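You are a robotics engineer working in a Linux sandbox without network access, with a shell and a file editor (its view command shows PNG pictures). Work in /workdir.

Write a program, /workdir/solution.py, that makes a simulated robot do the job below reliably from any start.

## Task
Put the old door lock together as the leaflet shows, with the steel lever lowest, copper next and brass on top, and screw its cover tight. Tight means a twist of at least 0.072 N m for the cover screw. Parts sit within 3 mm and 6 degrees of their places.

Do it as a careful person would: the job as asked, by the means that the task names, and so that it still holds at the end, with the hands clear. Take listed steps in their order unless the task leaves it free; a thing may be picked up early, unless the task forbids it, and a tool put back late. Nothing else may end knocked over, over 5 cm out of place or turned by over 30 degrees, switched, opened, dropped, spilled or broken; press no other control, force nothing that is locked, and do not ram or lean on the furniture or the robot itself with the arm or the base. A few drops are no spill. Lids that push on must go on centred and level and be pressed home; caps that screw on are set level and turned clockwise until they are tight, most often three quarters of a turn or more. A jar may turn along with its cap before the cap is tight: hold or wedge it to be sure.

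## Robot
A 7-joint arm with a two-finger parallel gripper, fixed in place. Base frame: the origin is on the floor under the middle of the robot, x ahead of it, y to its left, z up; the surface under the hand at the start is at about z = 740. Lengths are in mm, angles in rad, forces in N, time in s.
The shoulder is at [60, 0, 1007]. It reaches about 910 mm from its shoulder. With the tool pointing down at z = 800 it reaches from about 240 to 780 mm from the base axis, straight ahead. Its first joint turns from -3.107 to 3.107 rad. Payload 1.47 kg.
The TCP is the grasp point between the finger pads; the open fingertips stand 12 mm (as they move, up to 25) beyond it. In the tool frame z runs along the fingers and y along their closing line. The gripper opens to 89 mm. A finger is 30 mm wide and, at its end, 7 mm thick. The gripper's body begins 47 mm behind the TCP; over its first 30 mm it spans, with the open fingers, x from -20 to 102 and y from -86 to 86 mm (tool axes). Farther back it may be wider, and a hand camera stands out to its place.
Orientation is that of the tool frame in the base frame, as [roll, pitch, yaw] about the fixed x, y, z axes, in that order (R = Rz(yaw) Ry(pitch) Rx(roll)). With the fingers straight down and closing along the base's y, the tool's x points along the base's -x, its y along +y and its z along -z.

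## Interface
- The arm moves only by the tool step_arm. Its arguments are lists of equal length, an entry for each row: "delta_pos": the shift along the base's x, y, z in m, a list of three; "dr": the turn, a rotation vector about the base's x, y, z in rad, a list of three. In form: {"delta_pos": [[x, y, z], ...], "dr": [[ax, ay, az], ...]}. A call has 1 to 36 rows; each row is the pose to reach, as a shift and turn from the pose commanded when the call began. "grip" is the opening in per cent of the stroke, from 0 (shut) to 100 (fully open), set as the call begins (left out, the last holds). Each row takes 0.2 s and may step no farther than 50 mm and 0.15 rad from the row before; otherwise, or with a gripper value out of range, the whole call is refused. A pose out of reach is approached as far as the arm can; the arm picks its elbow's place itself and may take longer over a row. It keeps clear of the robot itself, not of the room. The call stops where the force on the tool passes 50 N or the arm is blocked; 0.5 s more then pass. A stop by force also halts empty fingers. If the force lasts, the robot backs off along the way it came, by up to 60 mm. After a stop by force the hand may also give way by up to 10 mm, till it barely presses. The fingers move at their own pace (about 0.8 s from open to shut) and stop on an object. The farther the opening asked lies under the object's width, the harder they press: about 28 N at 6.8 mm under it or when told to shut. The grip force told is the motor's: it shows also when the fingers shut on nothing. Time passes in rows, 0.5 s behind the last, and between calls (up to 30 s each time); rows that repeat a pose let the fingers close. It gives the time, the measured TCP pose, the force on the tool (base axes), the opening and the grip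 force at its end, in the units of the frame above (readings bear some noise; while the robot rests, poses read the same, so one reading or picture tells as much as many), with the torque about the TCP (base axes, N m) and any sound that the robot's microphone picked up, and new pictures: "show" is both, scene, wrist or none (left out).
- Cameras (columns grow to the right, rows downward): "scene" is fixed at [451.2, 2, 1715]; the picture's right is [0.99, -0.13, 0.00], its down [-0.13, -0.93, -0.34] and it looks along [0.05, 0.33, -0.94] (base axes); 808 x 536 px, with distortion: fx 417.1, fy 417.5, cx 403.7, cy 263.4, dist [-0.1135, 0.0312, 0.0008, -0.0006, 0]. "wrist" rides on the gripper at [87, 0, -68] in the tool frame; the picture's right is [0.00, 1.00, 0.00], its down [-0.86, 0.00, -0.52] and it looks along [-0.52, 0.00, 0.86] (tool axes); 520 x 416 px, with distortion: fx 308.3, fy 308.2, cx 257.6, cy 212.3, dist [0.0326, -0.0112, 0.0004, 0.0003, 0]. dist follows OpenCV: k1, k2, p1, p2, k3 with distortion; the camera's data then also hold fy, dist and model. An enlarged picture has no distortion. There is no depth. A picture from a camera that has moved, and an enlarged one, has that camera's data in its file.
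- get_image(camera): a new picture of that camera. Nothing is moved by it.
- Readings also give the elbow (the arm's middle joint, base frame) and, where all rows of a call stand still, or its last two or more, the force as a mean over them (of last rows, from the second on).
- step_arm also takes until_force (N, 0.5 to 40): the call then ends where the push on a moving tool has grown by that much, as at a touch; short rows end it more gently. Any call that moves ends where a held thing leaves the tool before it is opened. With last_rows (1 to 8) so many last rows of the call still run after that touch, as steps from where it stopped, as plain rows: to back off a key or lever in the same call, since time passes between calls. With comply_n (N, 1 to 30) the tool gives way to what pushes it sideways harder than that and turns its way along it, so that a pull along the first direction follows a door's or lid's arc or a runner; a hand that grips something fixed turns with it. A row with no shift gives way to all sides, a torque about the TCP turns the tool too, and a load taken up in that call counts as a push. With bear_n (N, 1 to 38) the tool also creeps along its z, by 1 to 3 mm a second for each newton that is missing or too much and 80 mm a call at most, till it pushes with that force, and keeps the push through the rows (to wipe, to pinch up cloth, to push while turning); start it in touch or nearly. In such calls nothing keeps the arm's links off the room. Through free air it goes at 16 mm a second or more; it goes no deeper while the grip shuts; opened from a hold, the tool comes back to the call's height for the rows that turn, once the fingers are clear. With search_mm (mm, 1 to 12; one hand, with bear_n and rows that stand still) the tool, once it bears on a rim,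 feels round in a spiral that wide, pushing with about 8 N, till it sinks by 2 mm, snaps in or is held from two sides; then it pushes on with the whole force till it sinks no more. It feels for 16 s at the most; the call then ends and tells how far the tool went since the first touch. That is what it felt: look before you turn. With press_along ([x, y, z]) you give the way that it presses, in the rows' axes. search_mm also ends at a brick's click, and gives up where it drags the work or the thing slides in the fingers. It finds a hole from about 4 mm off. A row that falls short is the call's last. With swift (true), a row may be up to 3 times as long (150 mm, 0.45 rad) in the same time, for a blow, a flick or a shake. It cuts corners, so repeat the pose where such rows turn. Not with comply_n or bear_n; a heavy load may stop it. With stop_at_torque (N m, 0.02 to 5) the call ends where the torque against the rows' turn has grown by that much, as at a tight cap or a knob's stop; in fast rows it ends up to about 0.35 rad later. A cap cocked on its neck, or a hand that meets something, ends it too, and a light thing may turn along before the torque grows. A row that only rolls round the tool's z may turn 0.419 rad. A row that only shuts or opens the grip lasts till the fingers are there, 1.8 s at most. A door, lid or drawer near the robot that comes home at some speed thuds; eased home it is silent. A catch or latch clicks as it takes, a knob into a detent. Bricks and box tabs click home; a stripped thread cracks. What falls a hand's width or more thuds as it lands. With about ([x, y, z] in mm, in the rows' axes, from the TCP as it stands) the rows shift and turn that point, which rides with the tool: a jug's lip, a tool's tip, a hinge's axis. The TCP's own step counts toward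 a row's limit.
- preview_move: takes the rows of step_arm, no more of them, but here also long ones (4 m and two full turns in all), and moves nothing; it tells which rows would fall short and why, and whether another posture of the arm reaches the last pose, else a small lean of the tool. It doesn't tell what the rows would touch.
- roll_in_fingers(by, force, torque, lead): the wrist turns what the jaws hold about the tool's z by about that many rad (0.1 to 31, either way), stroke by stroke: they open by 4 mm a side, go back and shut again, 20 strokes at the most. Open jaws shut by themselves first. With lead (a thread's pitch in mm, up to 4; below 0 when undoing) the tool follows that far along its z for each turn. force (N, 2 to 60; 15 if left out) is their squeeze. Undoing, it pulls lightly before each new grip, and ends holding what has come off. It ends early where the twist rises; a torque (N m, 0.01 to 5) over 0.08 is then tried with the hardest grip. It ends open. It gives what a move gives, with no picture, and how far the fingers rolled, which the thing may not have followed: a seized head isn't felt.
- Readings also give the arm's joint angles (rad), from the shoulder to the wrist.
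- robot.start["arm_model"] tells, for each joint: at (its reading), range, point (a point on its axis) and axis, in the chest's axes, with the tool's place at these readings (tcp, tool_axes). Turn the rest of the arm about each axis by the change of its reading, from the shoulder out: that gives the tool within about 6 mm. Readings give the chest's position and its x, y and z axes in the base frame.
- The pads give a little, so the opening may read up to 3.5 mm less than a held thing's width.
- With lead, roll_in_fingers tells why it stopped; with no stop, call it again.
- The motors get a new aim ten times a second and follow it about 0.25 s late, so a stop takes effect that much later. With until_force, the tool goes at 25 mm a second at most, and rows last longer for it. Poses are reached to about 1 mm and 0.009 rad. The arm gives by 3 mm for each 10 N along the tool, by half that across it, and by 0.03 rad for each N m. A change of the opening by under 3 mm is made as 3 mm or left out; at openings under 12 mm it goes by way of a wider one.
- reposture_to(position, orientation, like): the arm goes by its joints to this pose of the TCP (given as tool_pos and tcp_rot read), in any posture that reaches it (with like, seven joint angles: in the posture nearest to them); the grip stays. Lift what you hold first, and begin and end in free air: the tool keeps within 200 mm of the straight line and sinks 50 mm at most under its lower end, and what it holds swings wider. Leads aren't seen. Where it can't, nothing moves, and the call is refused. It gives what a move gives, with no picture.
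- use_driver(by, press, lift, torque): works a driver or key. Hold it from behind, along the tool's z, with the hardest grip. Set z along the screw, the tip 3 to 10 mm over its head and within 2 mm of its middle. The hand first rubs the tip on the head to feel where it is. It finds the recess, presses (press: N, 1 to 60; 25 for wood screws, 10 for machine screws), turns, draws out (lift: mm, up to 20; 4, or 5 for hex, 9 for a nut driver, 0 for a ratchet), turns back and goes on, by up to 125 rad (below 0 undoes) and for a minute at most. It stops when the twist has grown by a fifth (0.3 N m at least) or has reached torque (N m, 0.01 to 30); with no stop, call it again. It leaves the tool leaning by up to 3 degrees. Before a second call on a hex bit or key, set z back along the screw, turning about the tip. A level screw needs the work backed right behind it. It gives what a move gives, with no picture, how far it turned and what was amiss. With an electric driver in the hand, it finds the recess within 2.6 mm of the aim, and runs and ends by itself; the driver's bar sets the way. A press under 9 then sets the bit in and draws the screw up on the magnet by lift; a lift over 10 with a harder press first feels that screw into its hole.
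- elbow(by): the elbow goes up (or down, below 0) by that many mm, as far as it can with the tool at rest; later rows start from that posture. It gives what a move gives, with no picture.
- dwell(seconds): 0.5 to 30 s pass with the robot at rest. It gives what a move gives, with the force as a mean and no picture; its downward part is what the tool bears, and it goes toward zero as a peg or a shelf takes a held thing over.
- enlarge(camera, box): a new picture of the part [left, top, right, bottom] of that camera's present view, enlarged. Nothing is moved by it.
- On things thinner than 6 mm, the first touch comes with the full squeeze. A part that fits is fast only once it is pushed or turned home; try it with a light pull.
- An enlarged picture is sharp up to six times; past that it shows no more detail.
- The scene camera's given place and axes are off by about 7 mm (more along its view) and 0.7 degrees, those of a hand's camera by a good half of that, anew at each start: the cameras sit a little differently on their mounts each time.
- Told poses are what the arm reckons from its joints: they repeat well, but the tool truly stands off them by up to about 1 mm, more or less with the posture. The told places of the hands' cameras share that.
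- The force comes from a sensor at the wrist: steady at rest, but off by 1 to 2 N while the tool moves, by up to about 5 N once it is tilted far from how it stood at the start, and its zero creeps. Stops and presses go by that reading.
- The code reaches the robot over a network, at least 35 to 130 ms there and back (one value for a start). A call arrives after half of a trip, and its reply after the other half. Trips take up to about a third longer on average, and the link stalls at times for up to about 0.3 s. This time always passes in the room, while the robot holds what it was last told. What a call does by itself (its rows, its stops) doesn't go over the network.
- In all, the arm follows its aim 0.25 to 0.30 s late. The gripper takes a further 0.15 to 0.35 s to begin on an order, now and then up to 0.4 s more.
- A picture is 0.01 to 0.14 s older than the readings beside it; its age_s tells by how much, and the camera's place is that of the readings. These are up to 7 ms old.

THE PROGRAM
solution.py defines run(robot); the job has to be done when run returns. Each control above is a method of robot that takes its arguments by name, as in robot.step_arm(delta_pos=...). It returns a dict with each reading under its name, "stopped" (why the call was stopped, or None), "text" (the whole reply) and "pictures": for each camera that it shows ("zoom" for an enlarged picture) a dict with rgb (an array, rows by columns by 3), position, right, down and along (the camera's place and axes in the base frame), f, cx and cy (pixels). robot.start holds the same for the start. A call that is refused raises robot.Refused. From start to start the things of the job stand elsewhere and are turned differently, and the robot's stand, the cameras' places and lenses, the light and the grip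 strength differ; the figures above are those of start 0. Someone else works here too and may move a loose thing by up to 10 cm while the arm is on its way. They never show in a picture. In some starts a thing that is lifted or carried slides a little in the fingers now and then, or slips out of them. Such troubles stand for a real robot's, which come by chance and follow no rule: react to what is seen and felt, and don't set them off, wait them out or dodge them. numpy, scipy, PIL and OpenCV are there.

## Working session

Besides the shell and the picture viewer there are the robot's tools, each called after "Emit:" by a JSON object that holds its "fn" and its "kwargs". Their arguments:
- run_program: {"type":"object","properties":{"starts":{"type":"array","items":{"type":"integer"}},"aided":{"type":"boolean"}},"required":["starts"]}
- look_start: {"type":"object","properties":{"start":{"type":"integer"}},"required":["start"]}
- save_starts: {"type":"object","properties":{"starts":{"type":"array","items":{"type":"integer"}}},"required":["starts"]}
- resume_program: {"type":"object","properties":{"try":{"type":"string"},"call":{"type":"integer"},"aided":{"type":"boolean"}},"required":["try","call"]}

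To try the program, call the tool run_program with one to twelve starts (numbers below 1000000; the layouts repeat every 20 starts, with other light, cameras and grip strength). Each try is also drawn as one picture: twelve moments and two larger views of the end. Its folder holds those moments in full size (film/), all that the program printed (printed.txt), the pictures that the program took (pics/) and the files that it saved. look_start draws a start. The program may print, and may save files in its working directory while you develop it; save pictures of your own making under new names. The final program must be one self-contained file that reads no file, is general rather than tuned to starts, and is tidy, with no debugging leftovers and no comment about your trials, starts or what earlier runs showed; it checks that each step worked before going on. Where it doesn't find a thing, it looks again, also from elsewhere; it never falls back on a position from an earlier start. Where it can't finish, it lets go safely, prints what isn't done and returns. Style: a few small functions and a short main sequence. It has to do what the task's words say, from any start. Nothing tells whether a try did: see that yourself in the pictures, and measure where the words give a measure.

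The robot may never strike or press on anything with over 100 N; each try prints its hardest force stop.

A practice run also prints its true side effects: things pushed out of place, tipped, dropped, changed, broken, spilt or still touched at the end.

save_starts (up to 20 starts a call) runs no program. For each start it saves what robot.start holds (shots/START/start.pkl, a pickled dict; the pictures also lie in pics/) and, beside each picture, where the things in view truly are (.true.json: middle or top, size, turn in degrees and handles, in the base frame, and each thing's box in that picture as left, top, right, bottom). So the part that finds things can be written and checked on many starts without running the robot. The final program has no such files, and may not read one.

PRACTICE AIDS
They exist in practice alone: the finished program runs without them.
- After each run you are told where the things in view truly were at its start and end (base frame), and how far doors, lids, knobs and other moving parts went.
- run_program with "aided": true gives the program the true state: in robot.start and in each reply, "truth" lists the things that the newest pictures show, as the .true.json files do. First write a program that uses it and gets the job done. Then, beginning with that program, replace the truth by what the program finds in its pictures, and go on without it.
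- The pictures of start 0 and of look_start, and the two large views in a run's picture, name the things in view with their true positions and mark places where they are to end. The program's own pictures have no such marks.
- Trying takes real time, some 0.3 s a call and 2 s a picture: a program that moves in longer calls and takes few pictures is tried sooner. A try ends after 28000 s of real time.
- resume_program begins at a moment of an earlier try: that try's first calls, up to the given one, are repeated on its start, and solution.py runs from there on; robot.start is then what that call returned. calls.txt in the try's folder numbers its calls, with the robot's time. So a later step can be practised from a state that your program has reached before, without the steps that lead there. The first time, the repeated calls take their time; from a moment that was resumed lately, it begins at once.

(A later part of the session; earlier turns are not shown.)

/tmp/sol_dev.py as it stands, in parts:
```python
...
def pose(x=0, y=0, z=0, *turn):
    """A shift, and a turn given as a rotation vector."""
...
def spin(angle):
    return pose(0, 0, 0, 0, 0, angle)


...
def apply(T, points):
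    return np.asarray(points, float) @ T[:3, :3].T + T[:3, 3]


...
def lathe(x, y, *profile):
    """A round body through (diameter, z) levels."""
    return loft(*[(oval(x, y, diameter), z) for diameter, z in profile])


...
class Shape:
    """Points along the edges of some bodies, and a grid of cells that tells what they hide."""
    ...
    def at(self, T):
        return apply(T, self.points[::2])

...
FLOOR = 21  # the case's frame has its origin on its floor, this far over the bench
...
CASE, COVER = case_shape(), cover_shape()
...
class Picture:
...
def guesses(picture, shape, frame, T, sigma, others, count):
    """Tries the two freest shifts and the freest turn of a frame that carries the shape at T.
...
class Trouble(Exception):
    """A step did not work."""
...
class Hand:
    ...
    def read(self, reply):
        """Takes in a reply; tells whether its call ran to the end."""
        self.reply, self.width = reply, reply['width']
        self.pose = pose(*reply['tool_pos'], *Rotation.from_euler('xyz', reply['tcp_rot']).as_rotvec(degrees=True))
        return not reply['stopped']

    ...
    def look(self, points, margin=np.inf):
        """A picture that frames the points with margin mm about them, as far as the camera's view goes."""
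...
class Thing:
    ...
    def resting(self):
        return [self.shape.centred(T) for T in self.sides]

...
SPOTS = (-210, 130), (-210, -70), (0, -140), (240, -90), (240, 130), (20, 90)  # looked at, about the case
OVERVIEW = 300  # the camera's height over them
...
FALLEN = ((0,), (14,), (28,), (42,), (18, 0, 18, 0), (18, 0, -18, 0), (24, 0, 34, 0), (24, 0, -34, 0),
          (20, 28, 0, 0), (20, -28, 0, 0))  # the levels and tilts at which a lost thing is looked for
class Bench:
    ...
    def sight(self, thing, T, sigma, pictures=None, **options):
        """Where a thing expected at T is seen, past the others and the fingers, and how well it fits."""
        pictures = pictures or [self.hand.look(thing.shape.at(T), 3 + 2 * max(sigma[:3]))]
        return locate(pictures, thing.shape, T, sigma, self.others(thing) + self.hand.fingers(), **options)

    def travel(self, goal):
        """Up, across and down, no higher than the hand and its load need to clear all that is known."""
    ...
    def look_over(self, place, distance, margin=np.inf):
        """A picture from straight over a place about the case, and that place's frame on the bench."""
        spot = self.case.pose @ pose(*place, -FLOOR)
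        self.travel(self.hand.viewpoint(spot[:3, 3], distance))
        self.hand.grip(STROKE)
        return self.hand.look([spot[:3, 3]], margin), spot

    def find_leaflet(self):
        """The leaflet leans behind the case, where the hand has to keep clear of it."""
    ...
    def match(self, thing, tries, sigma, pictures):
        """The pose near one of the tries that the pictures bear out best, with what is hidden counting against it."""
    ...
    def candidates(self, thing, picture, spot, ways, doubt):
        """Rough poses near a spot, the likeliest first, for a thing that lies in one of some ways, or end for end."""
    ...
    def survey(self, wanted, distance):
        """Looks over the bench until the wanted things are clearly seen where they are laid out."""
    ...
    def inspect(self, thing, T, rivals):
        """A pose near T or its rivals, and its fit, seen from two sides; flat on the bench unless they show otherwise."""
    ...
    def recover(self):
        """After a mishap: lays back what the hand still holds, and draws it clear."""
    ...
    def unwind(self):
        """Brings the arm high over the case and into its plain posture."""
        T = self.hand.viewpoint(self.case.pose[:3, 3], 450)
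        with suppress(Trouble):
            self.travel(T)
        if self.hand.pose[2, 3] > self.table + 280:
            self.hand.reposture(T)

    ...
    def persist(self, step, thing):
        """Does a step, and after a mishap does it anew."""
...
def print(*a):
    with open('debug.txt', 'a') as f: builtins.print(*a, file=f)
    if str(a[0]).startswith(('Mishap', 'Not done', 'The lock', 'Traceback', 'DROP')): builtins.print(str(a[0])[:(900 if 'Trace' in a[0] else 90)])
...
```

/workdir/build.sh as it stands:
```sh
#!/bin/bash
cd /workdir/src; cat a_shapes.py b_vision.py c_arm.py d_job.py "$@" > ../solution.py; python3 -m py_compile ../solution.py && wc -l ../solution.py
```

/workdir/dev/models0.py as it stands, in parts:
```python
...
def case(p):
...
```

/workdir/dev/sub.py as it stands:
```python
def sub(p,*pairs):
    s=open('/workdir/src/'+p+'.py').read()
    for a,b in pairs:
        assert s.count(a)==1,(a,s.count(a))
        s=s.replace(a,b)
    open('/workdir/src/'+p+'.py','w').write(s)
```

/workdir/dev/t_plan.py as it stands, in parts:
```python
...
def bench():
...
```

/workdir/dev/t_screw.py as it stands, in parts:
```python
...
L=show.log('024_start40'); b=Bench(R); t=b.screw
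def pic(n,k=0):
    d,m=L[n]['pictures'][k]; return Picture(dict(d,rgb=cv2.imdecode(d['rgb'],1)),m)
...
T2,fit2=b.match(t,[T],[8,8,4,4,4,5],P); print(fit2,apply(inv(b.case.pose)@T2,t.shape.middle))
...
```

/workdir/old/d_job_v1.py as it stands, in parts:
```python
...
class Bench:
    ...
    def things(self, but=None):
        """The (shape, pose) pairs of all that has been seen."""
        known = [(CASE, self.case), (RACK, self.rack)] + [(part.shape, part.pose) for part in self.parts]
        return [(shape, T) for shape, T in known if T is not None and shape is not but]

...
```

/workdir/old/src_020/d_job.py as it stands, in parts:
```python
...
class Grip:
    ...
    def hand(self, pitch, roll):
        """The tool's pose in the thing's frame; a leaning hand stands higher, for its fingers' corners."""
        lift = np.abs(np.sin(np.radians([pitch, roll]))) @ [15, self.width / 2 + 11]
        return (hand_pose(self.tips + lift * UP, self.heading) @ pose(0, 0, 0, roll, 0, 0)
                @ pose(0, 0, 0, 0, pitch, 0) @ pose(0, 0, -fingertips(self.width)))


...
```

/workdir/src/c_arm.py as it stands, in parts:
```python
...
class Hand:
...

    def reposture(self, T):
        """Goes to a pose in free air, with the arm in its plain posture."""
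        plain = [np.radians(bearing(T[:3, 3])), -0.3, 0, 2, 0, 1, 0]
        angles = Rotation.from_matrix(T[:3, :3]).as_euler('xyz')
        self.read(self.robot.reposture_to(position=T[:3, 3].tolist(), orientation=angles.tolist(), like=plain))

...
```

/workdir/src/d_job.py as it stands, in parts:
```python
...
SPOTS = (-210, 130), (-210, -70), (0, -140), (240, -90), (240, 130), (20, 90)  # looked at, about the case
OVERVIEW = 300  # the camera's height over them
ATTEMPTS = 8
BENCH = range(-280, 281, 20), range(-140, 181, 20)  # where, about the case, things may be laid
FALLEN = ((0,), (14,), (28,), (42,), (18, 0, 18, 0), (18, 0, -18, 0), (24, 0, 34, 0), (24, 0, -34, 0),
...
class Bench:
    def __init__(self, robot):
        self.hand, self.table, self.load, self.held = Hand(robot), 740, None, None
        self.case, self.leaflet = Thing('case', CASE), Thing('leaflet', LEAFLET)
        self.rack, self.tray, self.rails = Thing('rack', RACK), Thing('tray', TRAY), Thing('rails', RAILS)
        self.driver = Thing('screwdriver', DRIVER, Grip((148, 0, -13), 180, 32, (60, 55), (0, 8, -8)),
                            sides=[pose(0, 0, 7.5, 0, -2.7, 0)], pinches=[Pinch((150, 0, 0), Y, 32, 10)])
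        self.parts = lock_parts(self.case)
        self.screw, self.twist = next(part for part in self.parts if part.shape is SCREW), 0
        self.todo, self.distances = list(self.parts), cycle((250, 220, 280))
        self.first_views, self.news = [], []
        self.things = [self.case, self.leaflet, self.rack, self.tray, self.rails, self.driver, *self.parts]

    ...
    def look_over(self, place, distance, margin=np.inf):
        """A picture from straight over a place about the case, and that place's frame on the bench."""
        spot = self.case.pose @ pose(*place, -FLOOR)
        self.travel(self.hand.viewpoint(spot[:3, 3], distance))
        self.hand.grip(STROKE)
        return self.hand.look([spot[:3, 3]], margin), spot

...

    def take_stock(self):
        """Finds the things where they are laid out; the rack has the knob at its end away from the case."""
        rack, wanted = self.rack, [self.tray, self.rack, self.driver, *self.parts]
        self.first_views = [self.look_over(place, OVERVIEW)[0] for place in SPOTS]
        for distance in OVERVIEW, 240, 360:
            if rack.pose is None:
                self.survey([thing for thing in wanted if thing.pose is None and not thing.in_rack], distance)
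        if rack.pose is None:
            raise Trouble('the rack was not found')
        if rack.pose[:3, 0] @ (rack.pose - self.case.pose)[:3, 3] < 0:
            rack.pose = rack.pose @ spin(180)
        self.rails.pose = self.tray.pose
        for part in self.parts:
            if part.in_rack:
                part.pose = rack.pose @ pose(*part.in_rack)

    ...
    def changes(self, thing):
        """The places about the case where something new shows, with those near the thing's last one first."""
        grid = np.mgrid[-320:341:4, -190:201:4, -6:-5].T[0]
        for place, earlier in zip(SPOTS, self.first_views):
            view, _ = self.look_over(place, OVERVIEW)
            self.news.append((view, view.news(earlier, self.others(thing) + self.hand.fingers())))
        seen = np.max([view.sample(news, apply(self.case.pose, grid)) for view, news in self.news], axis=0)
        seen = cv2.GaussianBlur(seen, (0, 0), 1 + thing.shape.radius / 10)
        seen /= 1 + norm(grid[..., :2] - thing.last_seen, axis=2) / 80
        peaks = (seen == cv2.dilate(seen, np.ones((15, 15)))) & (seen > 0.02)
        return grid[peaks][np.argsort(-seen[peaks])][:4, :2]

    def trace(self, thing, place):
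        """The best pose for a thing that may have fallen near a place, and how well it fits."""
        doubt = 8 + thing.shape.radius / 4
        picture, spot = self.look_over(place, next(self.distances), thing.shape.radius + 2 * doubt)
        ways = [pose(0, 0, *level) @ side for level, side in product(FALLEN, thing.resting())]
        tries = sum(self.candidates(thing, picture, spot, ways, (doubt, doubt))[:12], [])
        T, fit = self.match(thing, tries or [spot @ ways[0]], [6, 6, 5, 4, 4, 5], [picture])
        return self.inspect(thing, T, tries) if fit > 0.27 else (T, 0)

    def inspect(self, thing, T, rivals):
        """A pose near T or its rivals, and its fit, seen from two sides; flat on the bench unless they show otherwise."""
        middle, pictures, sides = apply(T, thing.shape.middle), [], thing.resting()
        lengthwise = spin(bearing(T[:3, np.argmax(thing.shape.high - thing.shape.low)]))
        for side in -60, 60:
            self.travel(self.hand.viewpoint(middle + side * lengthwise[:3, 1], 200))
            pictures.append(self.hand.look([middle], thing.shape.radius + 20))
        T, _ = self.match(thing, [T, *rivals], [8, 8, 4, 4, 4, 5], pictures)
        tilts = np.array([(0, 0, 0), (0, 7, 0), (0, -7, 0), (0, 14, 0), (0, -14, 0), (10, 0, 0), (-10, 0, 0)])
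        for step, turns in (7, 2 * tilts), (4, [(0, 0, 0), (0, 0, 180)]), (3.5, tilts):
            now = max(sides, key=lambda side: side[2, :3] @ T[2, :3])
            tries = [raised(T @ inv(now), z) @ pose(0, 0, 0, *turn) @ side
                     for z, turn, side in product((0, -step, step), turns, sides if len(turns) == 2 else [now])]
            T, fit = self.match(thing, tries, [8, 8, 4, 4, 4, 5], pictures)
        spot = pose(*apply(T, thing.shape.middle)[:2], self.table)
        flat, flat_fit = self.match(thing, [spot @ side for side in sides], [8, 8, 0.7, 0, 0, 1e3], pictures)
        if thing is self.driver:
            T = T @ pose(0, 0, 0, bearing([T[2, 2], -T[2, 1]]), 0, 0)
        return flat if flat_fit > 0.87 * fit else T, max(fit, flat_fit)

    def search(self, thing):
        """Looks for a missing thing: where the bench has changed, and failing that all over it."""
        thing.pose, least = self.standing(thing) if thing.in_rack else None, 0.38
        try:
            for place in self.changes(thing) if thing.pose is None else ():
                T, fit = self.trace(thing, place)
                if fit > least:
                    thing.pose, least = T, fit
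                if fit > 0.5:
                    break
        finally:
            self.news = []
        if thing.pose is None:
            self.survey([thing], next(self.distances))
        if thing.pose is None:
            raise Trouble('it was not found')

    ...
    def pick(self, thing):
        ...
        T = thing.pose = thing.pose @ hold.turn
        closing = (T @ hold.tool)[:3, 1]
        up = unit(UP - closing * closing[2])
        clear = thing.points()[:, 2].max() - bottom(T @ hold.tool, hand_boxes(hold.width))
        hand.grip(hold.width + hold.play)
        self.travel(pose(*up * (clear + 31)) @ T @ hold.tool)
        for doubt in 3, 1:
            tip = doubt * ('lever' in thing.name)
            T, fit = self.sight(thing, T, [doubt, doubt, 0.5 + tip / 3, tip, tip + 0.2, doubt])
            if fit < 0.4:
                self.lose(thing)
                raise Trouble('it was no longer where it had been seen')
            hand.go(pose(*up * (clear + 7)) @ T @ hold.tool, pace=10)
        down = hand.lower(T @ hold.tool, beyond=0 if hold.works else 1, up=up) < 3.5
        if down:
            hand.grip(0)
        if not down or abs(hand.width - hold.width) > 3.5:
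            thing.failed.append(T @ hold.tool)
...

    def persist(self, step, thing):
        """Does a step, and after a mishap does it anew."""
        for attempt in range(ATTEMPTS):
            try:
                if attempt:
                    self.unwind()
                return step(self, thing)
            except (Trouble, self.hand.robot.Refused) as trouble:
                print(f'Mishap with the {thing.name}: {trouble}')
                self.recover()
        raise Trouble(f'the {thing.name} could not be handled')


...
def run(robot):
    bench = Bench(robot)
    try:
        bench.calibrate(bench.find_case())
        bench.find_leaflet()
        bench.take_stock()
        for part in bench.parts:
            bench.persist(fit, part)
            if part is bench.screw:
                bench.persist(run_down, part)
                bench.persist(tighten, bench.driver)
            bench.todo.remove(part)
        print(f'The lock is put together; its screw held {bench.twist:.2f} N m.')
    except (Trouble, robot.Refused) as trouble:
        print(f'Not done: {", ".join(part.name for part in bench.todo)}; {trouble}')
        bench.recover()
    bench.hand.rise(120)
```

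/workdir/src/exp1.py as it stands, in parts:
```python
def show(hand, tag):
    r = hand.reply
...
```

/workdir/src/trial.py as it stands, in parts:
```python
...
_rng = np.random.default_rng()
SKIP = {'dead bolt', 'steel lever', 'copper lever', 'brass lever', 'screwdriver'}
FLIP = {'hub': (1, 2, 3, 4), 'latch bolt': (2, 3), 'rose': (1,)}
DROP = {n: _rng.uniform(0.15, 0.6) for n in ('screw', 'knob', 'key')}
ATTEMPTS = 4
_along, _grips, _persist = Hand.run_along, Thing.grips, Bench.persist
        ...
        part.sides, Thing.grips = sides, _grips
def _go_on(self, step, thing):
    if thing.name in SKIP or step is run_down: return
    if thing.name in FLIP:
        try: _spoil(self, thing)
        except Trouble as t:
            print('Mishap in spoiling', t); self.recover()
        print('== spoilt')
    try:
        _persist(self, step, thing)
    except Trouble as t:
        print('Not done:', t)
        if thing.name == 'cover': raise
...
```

View /workdir/pics/a.png

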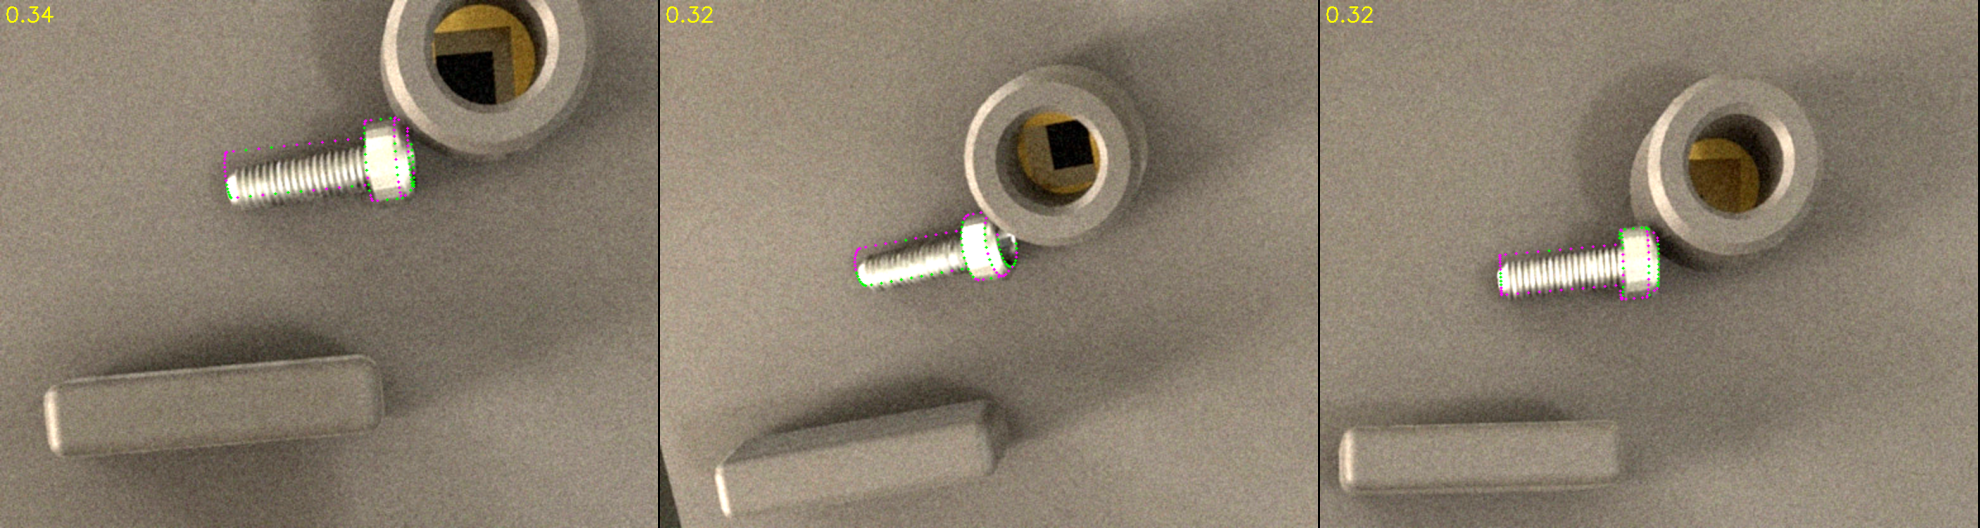

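```bash
cd /workdir/dev; cat > t_screw2.py <<'E'
exec(open('t_screw.py').read().split("p=pic(1066)")[0])
rng=np.random.default_rng(0)
def small(n,k,s):
    d,m=L[n]['pictures'][k]; d=dict(d,rgb=cv2.imdecode(d['rgb'],1))
    im=d['rgb'].astype(np.float32); noise=(im-cv2.GaussianBlur(im,(0,0),3))[-100:,-100:].std()
    im=cv2.resize(im,None,fx=s,fy=s,interpolation=cv2.INTER_AREA)
    if s<1: im=im+rng.normal(0,noise*np.sqrt(1-s*s)*.8,im.shape[:2]+(1,))
    d['rgb']=np.clip(im,0,255).astype(np.uint8)
    d['f']*=s; d['cx']=(d['cx']+.5)*s-.5; d['cy']=(d['cy']+.5)*s-.5
    if 'fy' in d: d['fy']*=s
    return Picture(d,m)
class V:
    def sample(s,n,pts): return np.ones(len(pts))
b.news=[(V(),None)]
spot=b.case.pose@pose(12,10,-21); doubt=8+t.shape.radius/4; sigma=np.r_[doubt,doubt,.1,.1,.1,1e3]
ims=[]
for s in 1,.7,.5,.35:
    p=small(1066,0,s); print('scale',s,'px/mm',round(p.f/180,1))
    for side in t.resting():
        way=pose(0,0,42)@side
        print('  ',side[2,:3].round(1),[(round(float(s),2),x[[0,1,5]].round().tolist()) for s,x in guesses(p,t.shape,spot,spot@way,sigma,(),2)[0]])
    P=[small(1182,k,s) for k in (0,1)]
    for T in [b.case.pose@pose(13.5,19.5,19.7)@spin(a)@t.resting()[0] for a in (8,188)]+[b.case.pose@pose(20,19,19.7)@t.resting()[k] for k in (1,2)]:
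        T1,fit=b.match(t,[T],[6,6,5,4,4,5],[p]); T2,fit2=b.match(t,[T],[8,8,4,4,4,5],P)
        print('     ',round(fit,2),round(fit2,2),apply(inv(b.case.pose)@T2,t.shape.middle).round(1),T2[:3,2].round(2))
E
python t_screw2.py; grep -h "inspected screw " ../runs/023*/debug.txt | cut -c1-230
```

```text
scale 1 px/mm 7.3
   [-1.   0.   0.1] [(0.15, [1.0, 9.0, 8.0]), (0.14, [-21.0, -14.0, -180.0])]
   [0. 0. 1.] [(0.19, [8.0, 8.0, 133.0]), (0.19, [8.0, 8.0, -102.0])]
   [ 0.  0. -1.] [(0.21, [8.0, 8.0, -94.0]), (0.21, [8.0, 8.0, -70.0])]
      0.27 0.3 [14.4 19.3 22. ] [ 0.75 -0.65  0.14]
      0.19 0.19 [ 9.9 19.4 23.2] [-0.78  0.61  0.12]
      0.34 0.2 [35.1 30.6 29.6] [ 0.02 -0.    1.  ]
      0.39 0.2 [20.  18.  30.5] [ 0.01 -0.   -1.  ]
scale 0.7 px/mm 5.1
   [-1.   0.   0.1] [(0.24, [1.0, 9.0, 8.0]), (0.19, [1.0, 11.0, 23.0])]
   [0. 0. 1.] [(0.26, [18.0, 16.0, 39.0]), (0.25, [18.0, 16.0, 117.0])]
   [ 0.  0. -1.] [(0.25, [8.0, 8.0, -102.0]), (0.24, [8.0, 8.0, 110.0])]
      0.36 0.33 [13.7 19.6 23.8] [ 0.75 -0.65  0.14]
      0.24 0.17 [27.6 20.9 22.6] [-0.81  0.58  0.12]
      0.25 0.18 [34.9 30.6 29.7] [0.03 0.   1.  ]
      0.33 0.13 [34.  29.  28.3] [-0.01  0.01 -1.  ]
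scale 0.5 px/mm 3.6
   [-1.   0.   0.1] [(0.32, [1.0, 9.0, 8.0]), (0.26, [1.0, 11.0, 23.0])]
   [0. 0. 1.] [(0.33, [18.0, 16.0, 39.0]), (0.33, [18.0, 16.0, 117.0])]
   [ 0.  0. -1.] [(0.28, [8.0, 8.0, -172.0]), (0.27, [8.0, 8.0, -102.0])]
      0.37 0.38 [13.7 19.6 23.6] [ 0.75 -0.65  0.14]
      0.26 0.22 [28.  19.6 23.1] [-0.8   0.59  0.12]
      0.21 0.23 [35.5 30.4 28.8] [ 0.03 -0.01  1.  ]
      0.11 0.12 [34.7 27.6 29. ] [ 0.01  0.   -1.  ]
scale 0.35 px/mm 2.5
   [-1.   0.   0.1] [(0.36, [1.0, 9.0, 8.0]), (0.3, [1.0, 11.0, 23.0])]
   [0. 0. 1.] [(0.44, [17.0, 16.0, 78.0]), (0.44, [17.0, 16.0, 55.0])]
   [ 0.  0. -1.] [(0.33, [8.0, 8.0, -117.0]), (0.33, [8.0, 8.0, -164.0])]
      0.44 0.42 [13.5 19.8 23.5] [ 0.77 -0.63  0.11]
      0.27 0.22 [27.9 19.6 23.1] [-0.8   0.59  0.12]
      0.24 0.25 [35.7 30.3 28.6] [0.02 0.01 1.  ]
      0.13 0.21 [16.7 22.5 30.2] [-0.01  0.01 -1.  ]
  inspected screw (array([536.6, 334.3, 743.7]), 'z axis', array([0.25, 0.96, 0.11]), 76, 'log', 518) [([538.0, 334.0, 743.0], -17.0, 'tilt', 81, [736.0, 750.0])]
  inspected screw (array([536.8, 334.4, 743.9]), 'z axis', array([0.24, 0.96, 0.11]), 76, 'log', 647) [([538.0, 334.0, 743.0], -17.0, 'tilt', 81, [736.0, 750.0])]
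  inspected screw None [([538.0, 334.0, 743.0], -17.0, 'tilt', 81, [736.0, 750.0])]
  inspected screw None [([603.0, -152.0, 750.0], -61.0, 'tilt', 0, [740.0, 760.0])]
  inspected screw None [([603.0, -152.0, 750.0], -61.0, 'tilt', 0, [740.0, 760.0])]
  inspected screw None [([603.0, -152.0, 750.0], -61.0, 'tilt', 0, [740.0, 760.0])]
```

```bash
cd /workdir; nproc; mkdir -p old/src_024; cp src/*.py old/src_024/; cd dev; python - <<'E'
s=open('t_screw2.py').read()
s=s.replace("rng=np.random","t.shape=Shape([lathe(0,0,(3.2,0),(4.4,0.8),(4.4,15.5)), lathe(0, 0, (8.6, 15.5), (8.6, 18.7), (6.6, 20))])\nrng=np.random").replace("1,.7,.5,.35",".7,.5,.35,.25")
open('t_screw3.py','w').write(s)
E
python t_screw3.py
```

```text
2
scale 0.7 px/mm 5.1
   [-1.   0.   0.1] [(0.26, [1.0, 9.0, 8.0]), (0.2, [1.0, 11.0, 23.0])]
   [0. 0. 1.] [(0.26, [18.0, 16.0, 39.0]), (0.25, [18.0, 16.0, 117.0])]
   [ 0.  0. -1.] [(0.22, [8.0, 9.0, 149.0]), (0.22, [8.0, 9.0, -55.0])]
      0.37 0.38 [13.4 19.2 22.6] [ 0.76 -0.63  0.14]
      0.23 0.18 [27.9 20.3 22.8] [-0.78  0.61  0.11]
      0.26 0.19 [35.4 30.5 29.3] [0.02 0.01 1.  ]
      0.31 0.11 [35.3 27.9 28.5] [-0.01  0.   -1.  ]
scale 0.5 px/mm 3.6
   [-1.   0.   0.1] [(0.35, [1.0, 9.0, 8.0]), (0.27, [1.0, 11.0, 23.0])]
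   [0. 0. 1.] [(0.33, [18.0, 16.0, 39.0]), (0.33, [18.0, 16.0, 117.0])]
   [ 0.  0. -1.] [(0.23, [8.0, 9.0, -55.0]), (0.23, [8.0, 9.0, 149.0])]
      0.36 0.41 [13.6 19.4 23.8] [ 0.76 -0.64  0.12]
      0.23 0.18 [27.8 20.2 22.5] [-0.78  0.61  0.11]
      0.21 0.23 [35.5 30.4 28.8] [ 0.03 -0.01  1.  ]
      0.28 0.12 [35.3 27.9 28.5] [-0.01 -0.   -1.  ]
scale 0.35 px/mm 2.5
   [-1.   0.   0.1] [(0.39, [1.0, 8.0, 8.0]), (0.33, [1.0, 11.0, 23.0])]
   [0. 0. 1.] [(0.44, [17.0, 16.0, 78.0]), (0.44, [17.0, 16.0, 55.0])]
   [ 0.  0. -1.] [(0.3, [17.0, 16.0, -63.0]), (0.3, [17.0, 16.0, -39.0])]
      0.39 0.38 [13.5 19.7 23.7] [ 0.77 -0.63  0.11]
      0.21 0.19 [27.8 20.2 22.3] [-0.78  0.61  0.12]
      0.25 0.23 [34.5 30.7 30.5] [ 0.02 -0.    1.  ]
      0.19 0.24 [32.9 29.4 29.3] [-0.02  0.01 -1.  ]
scale 0.25 px/mm 1.8
   [-1.   0.   0.1] [(0.44, [1.0, 8.0, 8.0]), (0.35, [1.0, 11.0, 23.0])]
   [0. 0. 1.] [(0.54, [17.0, 16.0, 55.0]), (0.54, [17.0, 16.0, 133.0])]
   [ 0.  0. -1.] [(0.38, [17.0, 16.0, -63.0]), (0.38, [17.0, 16.0, -39.0])]
      0.4 0.37 [13.5 19.7 22.5] [ 0.78 -0.62  0.1 ]
      0.25 0.21 [27.2 21.9 23.9] [-0.8   0.59  0.11]
      0.36 0.27 [34.4 30.8 30.4] [ 0.02 -0.01  1.  ]
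      0.21 0.21 [32.8 29.3 29.4] [-0.01  0.   -1.  ]
```

```bash
cd /workdir; diff -q old/src_024 src; ls /tmp/bash_jobs.*/ | tail -2
```

```text
1fc7a5e2776c
```

```bash
cd /workdir/dev; python - <<'E'
from sub import sub
sub('c_arm',
("""    def reposture(self, T):""",
'''    def wound(self):
        """Whether the arm has wound itself about its shoulder, toward the end of its first joint."""
        return abs(self.reply['joint angles'][2]) > 0.9

    def reposture(self, T):'''))
sub('d_job',
("""OVERVIEW = 300  # the camera's height over them
""","""OVERVIEW = 300  # the camera's height over them
COARSE = 65     # the least margin about a fallen thing in a picture; enlarged more, a thread hides its screw's edges
"""),
("""        self.first_views, self.news = [], []""","""        self.earlier, self.news = [], []"""),
("""        spot = self.case.pose @ pose(*place, -FLOOR)
        self.travel(""","""        spot = self.case.pose @ pose(*place, -FLOOR)
        if self.hand.wound():
            self.unwind()
        self.travel("""),
('''    def take_stock(self):
        """Finds the things where they are laid out; the rack has the knob at its end away from the case."""
        rack, wanted = self.rack, [self.tray, self.rack, self.driver, *self.parts]
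        self.first_views = [self.look_over(place, OVERVIEW)[0] for place in SPOTS]
        for distance in OVERVIEW, 240, 360:
            if rack.pose is None:
                self.survey([thing for thing in wanted if thing.pose is None and not thing.in_rack], distance)
        if rack.pose is None:
            raise Trouble('the rack was not found')
''','''    def memorise(self):
        """Keeps pictures of the bench, against which a thing that falls or is moved will show."""
        self.earlier = [self.look_over(place, OVERVIEW)[0] for place in SPOTS]

    def take_stock(self):
        """Finds the things where they are laid out; the rack has the knob at its end away from the case."""
        rack, wanted = self.rack, [self.tray, self.rack, self.driver, *self.parts]
        self.find_leaflet()
        self.memorise()
        for distance in OVERVIEW, 240, 360:
            self.survey([thing for thing in wanted if thing.pose is None and not thing.in_rack], distance)
            if rack.pose is not None:
                break
        else:
            raise Trouble('the rack was not found')
'''),
("zip(SPOTS, self.first_views)","zip(SPOTS, self.earlier)"),
('''        doubt = 8 + thing.shape.radius / 4
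        picture, spot = self.look_over(place, next(self.distances), thing.shape.radius + 2 * doubt)
        ways = [pose(0, 0, *level) @ side for level, side in product(FALLEN, thing.resting())]
        tries = sum(self.candidates(thing, picture, spot, ways, (doubt, doubt))[:12], [])
        T, fit = self.match(thing, tries or [spot @ ways[0]], [6, 6, 5, 4, 4, 5], [picture])
        return self.inspect(thing, T, tries) if fit > 0.27 else (T, 0)
''','''        doubt, sides, tries = 8 + thing.shape.radius / 4, thing.resting(), []
        picture, spot = self.look_over(place, next(self.distances), max(COARSE, thing.shape.radius + 2 * doubt))
        for side in sides:
            ways = [pose(0, 0, *level) @ side for level in FALLEN]
            tries += sum(self.candidates(thing, picture, spot, ways, (doubt, doubt))[:1 + 12 // len(sides)], [])
        T, fit = self.match(thing, tries or [spot @ sides[0]], [6, 6, 5, 4, 4, 5], [picture])
        return self.inspect(thing, T, tries) if fit > 0.25 else (T, 0)
'''),
("self.hand.look([middle], thing.shape.radius + 20)","self.hand.look([middle], max(COARSE, thing.shape.radius + 20))"),
("else None, 0.38\n","else None, 0.33\n"),
('''            T, fit = self.sight(thing, T, [doubt, doubt, 0.5 + tip / 3, tip, tip + 0.2, doubt])
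            if fit < 0.4:''','''            close = [hand.look(thing.shape.at(T), 3 + 2 * doubt if hold.works else COARSE)]
            T, fit = self.sight(thing, T, [doubt, doubt, 0.5 + tip / 3, tip, tip + 0.2, doubt], close)
            if fit < (0.4 if hold.works else 0.3):'''),
('''    def persist(self, step, thing):
        """Does a step, and after a mishap does it anew."""
        for attempt in range(ATTEMPTS):
            try:
                if attempt:
                    self.unwind()
                return step(self, thing)
            except (Trouble, self.hand.robot.Refused) as trouble:
                print(f'Mishap with the {thing.name}: {trouble}')
                self.recover()
        raise Trouble(f'the {thing.name} could not be handled')
''','''    def persist(self, step, *things):
        """Does a step, and after a mishap does it anew."""
        name = things[0].name if things else 'look over the bench'
        for attempt in range(ATTEMPTS):
            try:
                if attempt or self.hand.wound():
                    self.unwind()
                return step(self, *things)
            except (Trouble, self.hand.robot.Refused) as trouble:
                print(f'Mishap with the {name}: {trouble}')
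                self.recover()
        raise Trouble(f'too many mishaps with the {name}')
'''),
('''        bench.find_leaflet()
        bench.take_stock()
        for part in bench.parts:
            bench.persist(fit, part)
''','''        bench.persist(Bench.take_stock)
        for part in bench.parts:
            bench.persist(fit, part)
            if part.shape is COVER:
                bench.persist(Bench.memorise)
'''))
sub('trial',
("""SKIP = {'dead bolt', 'steel lever', 'copper lever', 'brass lever', 'screwdriver'}
FLIP = {'hub': (1, 2, 3, 4), 'latch bolt': (2, 3), 'rose': (1,)}
DROP = {n: _rng.uniform(0.15, 0.6) for n in ('screw', 'knob', 'key')}
ATTEMPTS = 4""","""SKIP = {'hub', 'dead bolt', 'latch bolt', 'steel lever', 'copper lever', 'brass lever', 'screwdriver', 'rose', 'knob'}
FLIP = {}
DROP = {n: _rng.uniform(0.1, 0.85) for n in ('screw', 'key')}
ATTEMPTS = 3"""),
("""def _go_on(self, step, thing):
""","""def _go_on(self, step, thing=None):
    if thing is None: return _persist(self, step)
"""))
E
cd ..; ./build.sh debug.py trial.py; python -c "import solution"
```

```text
1519 ../solution.py
```

Emit:
{"fn": "run_program", "kwargs": {"starts": [40,44,46,49], "aided": true}}

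```text
start 40: the program ran to its end; ended at 793 s after 289 calls; force stops 0; side effects: none; picture: runs/026_start40/film.png
truly, at the start (base frame, mm): latch bolt middle [450.0, 659.0, 747.0], turned -43.0 degrees; dead bolt middle [300.0, 596.0, 748.0], turned -42.0 degrees; spindle hub middle [585.0, 406.0, 750.0], turned -23.0 degrees; steel lever middle [219.0, 481.0, 755.0], turned -45.0 degrees; copper lever middle [258.0, 520.0, 755.0], turned -45.0 degrees; brass lever middle [179.0, 441.0, 755.0], turned -45.0 degrees; lock cover middle [526.0, 131.0, 748.0], turned -48.0 degrees; knob rose middle [656.0, 323.0, 744.0], turned -17.0 degrees; door knob middle [668.0, 194.0, 781.0], turned -45.0 degrees; door key middle [612.0, 251.0, 777.0], turned -45.0 degrees; cover screw middle [566.0, 297.0, 766.0], turned -45.0 degrees; cross screwdriver middle [319.0, 300.0, 755.0], turned 136.0 degrees; acorn finial middle [21.0, 622.0, 778.0], turned -45.0 degrees; acorn finial middle [64.0, 665.0, 778.0], turned -45.0 degrees; end post middle [113.0, 714.0, 820.0], turned -45.0 degrees; end post middle [159.0, 760.0, 820.0], turned -45.0 degrees
truly, at the end (base frame, mm): latch bolt middle [450.0, 659.0, 747.0], turned -43.0 degrees; dead bolt middle [300.0, 596.0, 748.0], turned -42.0 degrees; spindle hub middle [585.0, 406.0, 750.0], turned -23.0 degrees; steel lever middle [219.0, 481.0, 755.0], turned -45.0 degrees; copper lever middle [258.0, 520.0, 755.0], turned -45.0 degrees; brass lever middle [179.0, 441.0, 755.0], turned -45.0 degrees; lock cover middle [428.0, 378.0, 785.0], turned -45.0 degrees; knob rose middle [656.0, 323.0, 744.0], turned -17.0 degrees; door knob middle [668.0, 194.0, 781.0], turned -45.0 degrees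; door key middle [585.0, 179.0, 753.0], turned -50.0 degrees; cover screw middle [530.0, 297.0, 750.0], turned 62.0 degrees; cross screwdriver middle [319.0, 300.0, 755.0], turned 136.0 degrees; leaflet middle [715.0, 508.0, 873.0], turned -38.0 degrees
DROP screw share 0.49 at [59. 23. 55.]
Mishap with the screw: released
Mishap with the screw: something was in the way of the fingers
Mishap with the screw: something was in the way of the fingers
Not done:
DROP key share 0.63 at [ 85. -12.  67.]
Mishap with the key: released
Mishap with the key: it was not found
Mishap with the key: it was not found
Not done:
The lock is put together; its screw held 0.00 N m.

start 44: the program ran to its end; ended at 994 s after 352 calls; force stops 0; side effects: none; picture: runs/026_start44/film.png
truly, at the start (base frame, mm): latch bolt middle [693.0, 211.0, 747.0], turned -93.0 degrees; dead bolt middle [636.0, 192.0, 748.0], turned -82.0 degrees; spindle hub middle [698.0, -226.0, 750.0], turned -57.0 degrees; steel lever middle [495.0, 185.0, 755.0], turned -90.0 degrees; copper lever middle [557.0, 185.0, 755.0], turned -89.0 degrees; brass lever middle [438.0, 185.0, 755.0], turned -90.0 degrees; lock cover middle [471.0, -289.0, 748.0], turned -78.0 degrees; knob rose middle [789.0, -243.0, 744.0], turned -80.0 degrees; door knob middle [610.0, -335.0, 781.0], turned -90.0 degrees; door key middle [610.0, -255.0, 777.0], turned -90.0 degrees; cover screw middle [610.0, -190.0, 766.0], turned -90.0 degrees; cross screwdriver middle [433.0, -53.0, 755.0], turned 91.0 degrees
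truly, at the end (base frame, mm): latch bolt middle [693.0, 211.0, 747.0], turned -93.0 degrees; dead bolt middle [636.0, 192.0, 748.0], turned -82.0 degrees; spindle hub middle [698.0, -226.0, 750.0], turned -57.0 degrees; steel lever middle [495.0, 185.0, 755.0], turned -90.0 degrees; copper lever middle [557.0, 185.0, 755.0], turned -89.0 degrees; brass lever middle [438.0, 185.0, 755.0], turned -90.0 degrees; lock cover middle [570.0, -35.0, 785.0], turned -90.0 degrees; knob rose middle [789.0, -243.0, 744.0], turned -80.0 degrees; door knob middle [610.0, -335.0, 781.0], turned -90.0 degrees; door key middle [531.0, -295.0, 753.0], turned -70.0 degrees; cover screw middle [581.0, -29.0, 784.0], turned 46.0 degrees; leaflet middle [836.0, 39.0, 873.0], turned -90.0 degrees; cross screwdriver middle [433.0, -53.0, 755.0], turned 91.0 degrees
DROP screw share 0.80 at [-7. 13. 54.]
Mishap with the screw: released
Mishap with the screw: something was in the way of the fingers
Mishap with the screw: something was in the way of the fingers
Not done:
DROP key share 0.70 at [ 85. -11.  68.]
Mishap with the key: released
Mishap with the key: it was not found
Mishap with the key: it was not found
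Not done:
The lock is put together; its screw held 0.00 N m.

start 46: the program ran to its end; ended at 888 s after 336 calls; force stops 0; side effects: none; picture: runs/026_start46/film.png
truly, at the start (base frame, mm): latch bolt middle [402.0, 619.0, 747.0], turned -51.0 degrees; dead bolt middle [318.0, 559.0, 748.0], turned -32.0 degrees; spindle hub middle [598.0, 365.0, 750.0], turned -29.0 degrees; steel lever middle [219.0, 481.0, 755.0], turned -45.0 degrees; copper lever middle [256.0, 531.0, 755.0], turned -45.0 degrees; brass lever middle [179.0, 441.0, 755.0], turned -45.0 degrees; lock cover middle [544.0, 149.0, 748.0], turned -52.0 degrees; knob rose middle [674.0, 333.0, 744.0], turned -58.0 degrees; door knob middle [668.0, 194.0, 781.0], turned -45.0 degrees; door key middle [612.0, 251.0, 777.0], turned -45.0 degrees; cover screw middle [566.0, 297.0, 766.0], turned -45.0 degrees; acorn finial middle [21.0, 622.0, 778.0], turned -45.0 degrees; acorn finial middle [64.0, 665.0, 778.0], turned -45.0 degrees; cross screwdriver middle [336.0, 268.0, 755.0], turned 142.0 degrees; end post middle [113.0, 714.0, 820.0], turned -45.0 degrees
truly, at the end (base frame, mm): latch bolt middle [402.0, 619.0, 747.0], turned -51.0 degrees; dead bolt middle [318.0, 559.0, 748.0], turned -32.0 degrees; spindle hub middle [598.0, 365.0, 750.0], turned -29.0 degrees; steel lever middle [219.0, 481.0, 755.0], turned -45.0 degrees; copper lever middle [256.0, 531.0, 755.0], turned -45.0 degrees; brass lever middle [179.0, 441.0, 755.0], turned -45.0 degrees; lock cover middle [428.0, 378.0, 785.0], turned -45.0 degrees; knob rose middle [674.0, 333.0, 744.0], turned -58.0 degrees; door knob middle [668.0, 194.0, 781.0], turned -45.0 degrees; door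 key middle [497.0, 269.0, 743.0], turned 167.0 degrees; cover screw middle [409.0, 410.0, 779.0], turned 131.0 degrees; cross screwdriver middle [336.0, 268.0, 755.0], turned 142.0 degrees; leaflet middle [704.0, 531.0, 873.0], turned -49.0 degrees
DROP screw share 0.16 at [136.  36.  55.]
Mishap with the screw: released
DROP key share 0.52 at [113.  -1.  67.]
Mishap with the key: released
Mishap with the key: the fingers did not shut on it
Mishap with the key: the fingers did not shut on it
Not done:
The lock is put together; its screw held 0.00 N m.

start 49: the program ran to its end; ended at 965 s after 382 calls; force stops 0; side effects: none; picture: runs/026_start49/film.png
truly, at the start (base frame, mm): latch bolt middle [387.0, 653.0, 747.0], turned -53.0 degrees; dead bolt middle [275.0, 628.0, 748.0], turned -47.0 degrees; spindle hub middle [671.0, 331.0, 750.0], turned -60.0 degrees; steel lever middle [219.0, 481.0, 755.0], turned -45.0 degrees; copper lever middle [258.0, 520.0, 755.0], turned -45.0 degrees; brass lever middle [187.0, 435.0, 755.0], turned -48.0 degrees; lock cover middle [539.0, 135.0, 748.0], turned -65.0 degrees; knob rose middle [759.0, 316.0, 744.0], turned -71.0 degrees; door knob middle [668.0, 194.0, 781.0], turned -45.0 degrees; door key middle [612.0, 251.0, 777.0], turned -45.0 degrees; cover screw middle [566.0, 297.0, 766.0], turned -45.0 degrees; cross screwdriver middle [333.0, 290.0, 755.0], turned 130.0 degrees
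truly, at the end (base frame, mm): latch bolt middle [387.0, 653.0, 747.0], turned -53.0 degrees; dead bolt middle [275.0, 628.0, 748.0], turned -47.0 degrees; spindle hub middle [671.0, 331.0, 750.0], turned -60.0 degrees; steel lever middle [219.0, 481.0, 755.0], turned -45.0 degrees; copper lever middle [258.0, 520.0, 755.0], turned -45.0 degrees; brass lever middle [187.0, 435.0, 755.0], turned -48.0 degrees; lock cover middle [428.0, 378.0, 785.0], turned -45.0 degrees; knob rose middle [759.0, 316.0, 744.0], turned -71.0 degrees; door knob middle [668.0, 194.0, 781.0], turned -45.0 degrees; door key middle [401.0, 346.0, 794.0], turned -44.0 degrees; cover screw middle [540.0, 319.0, 743.0], turned 123.0 degrees; cross screwdriver middle [333.0, 290.0, 755.0], turned 130.0 degrees; leaflet middle [652.0, 575.0, 873.0], turned -45.0 degrees
DROP screw share 0.32 at [96. 28. 55.]
Mishap with the screw: released
Mishap with the screw: the arm fell short
Mishap with the screw: the arm fell short
Not done:
DROP key share 0.29 at [167.  18.  69.]
Mishap with the key: released
Mishap with the key: it does not go in
The lock is put together; its screw held 0.00 N m.
```

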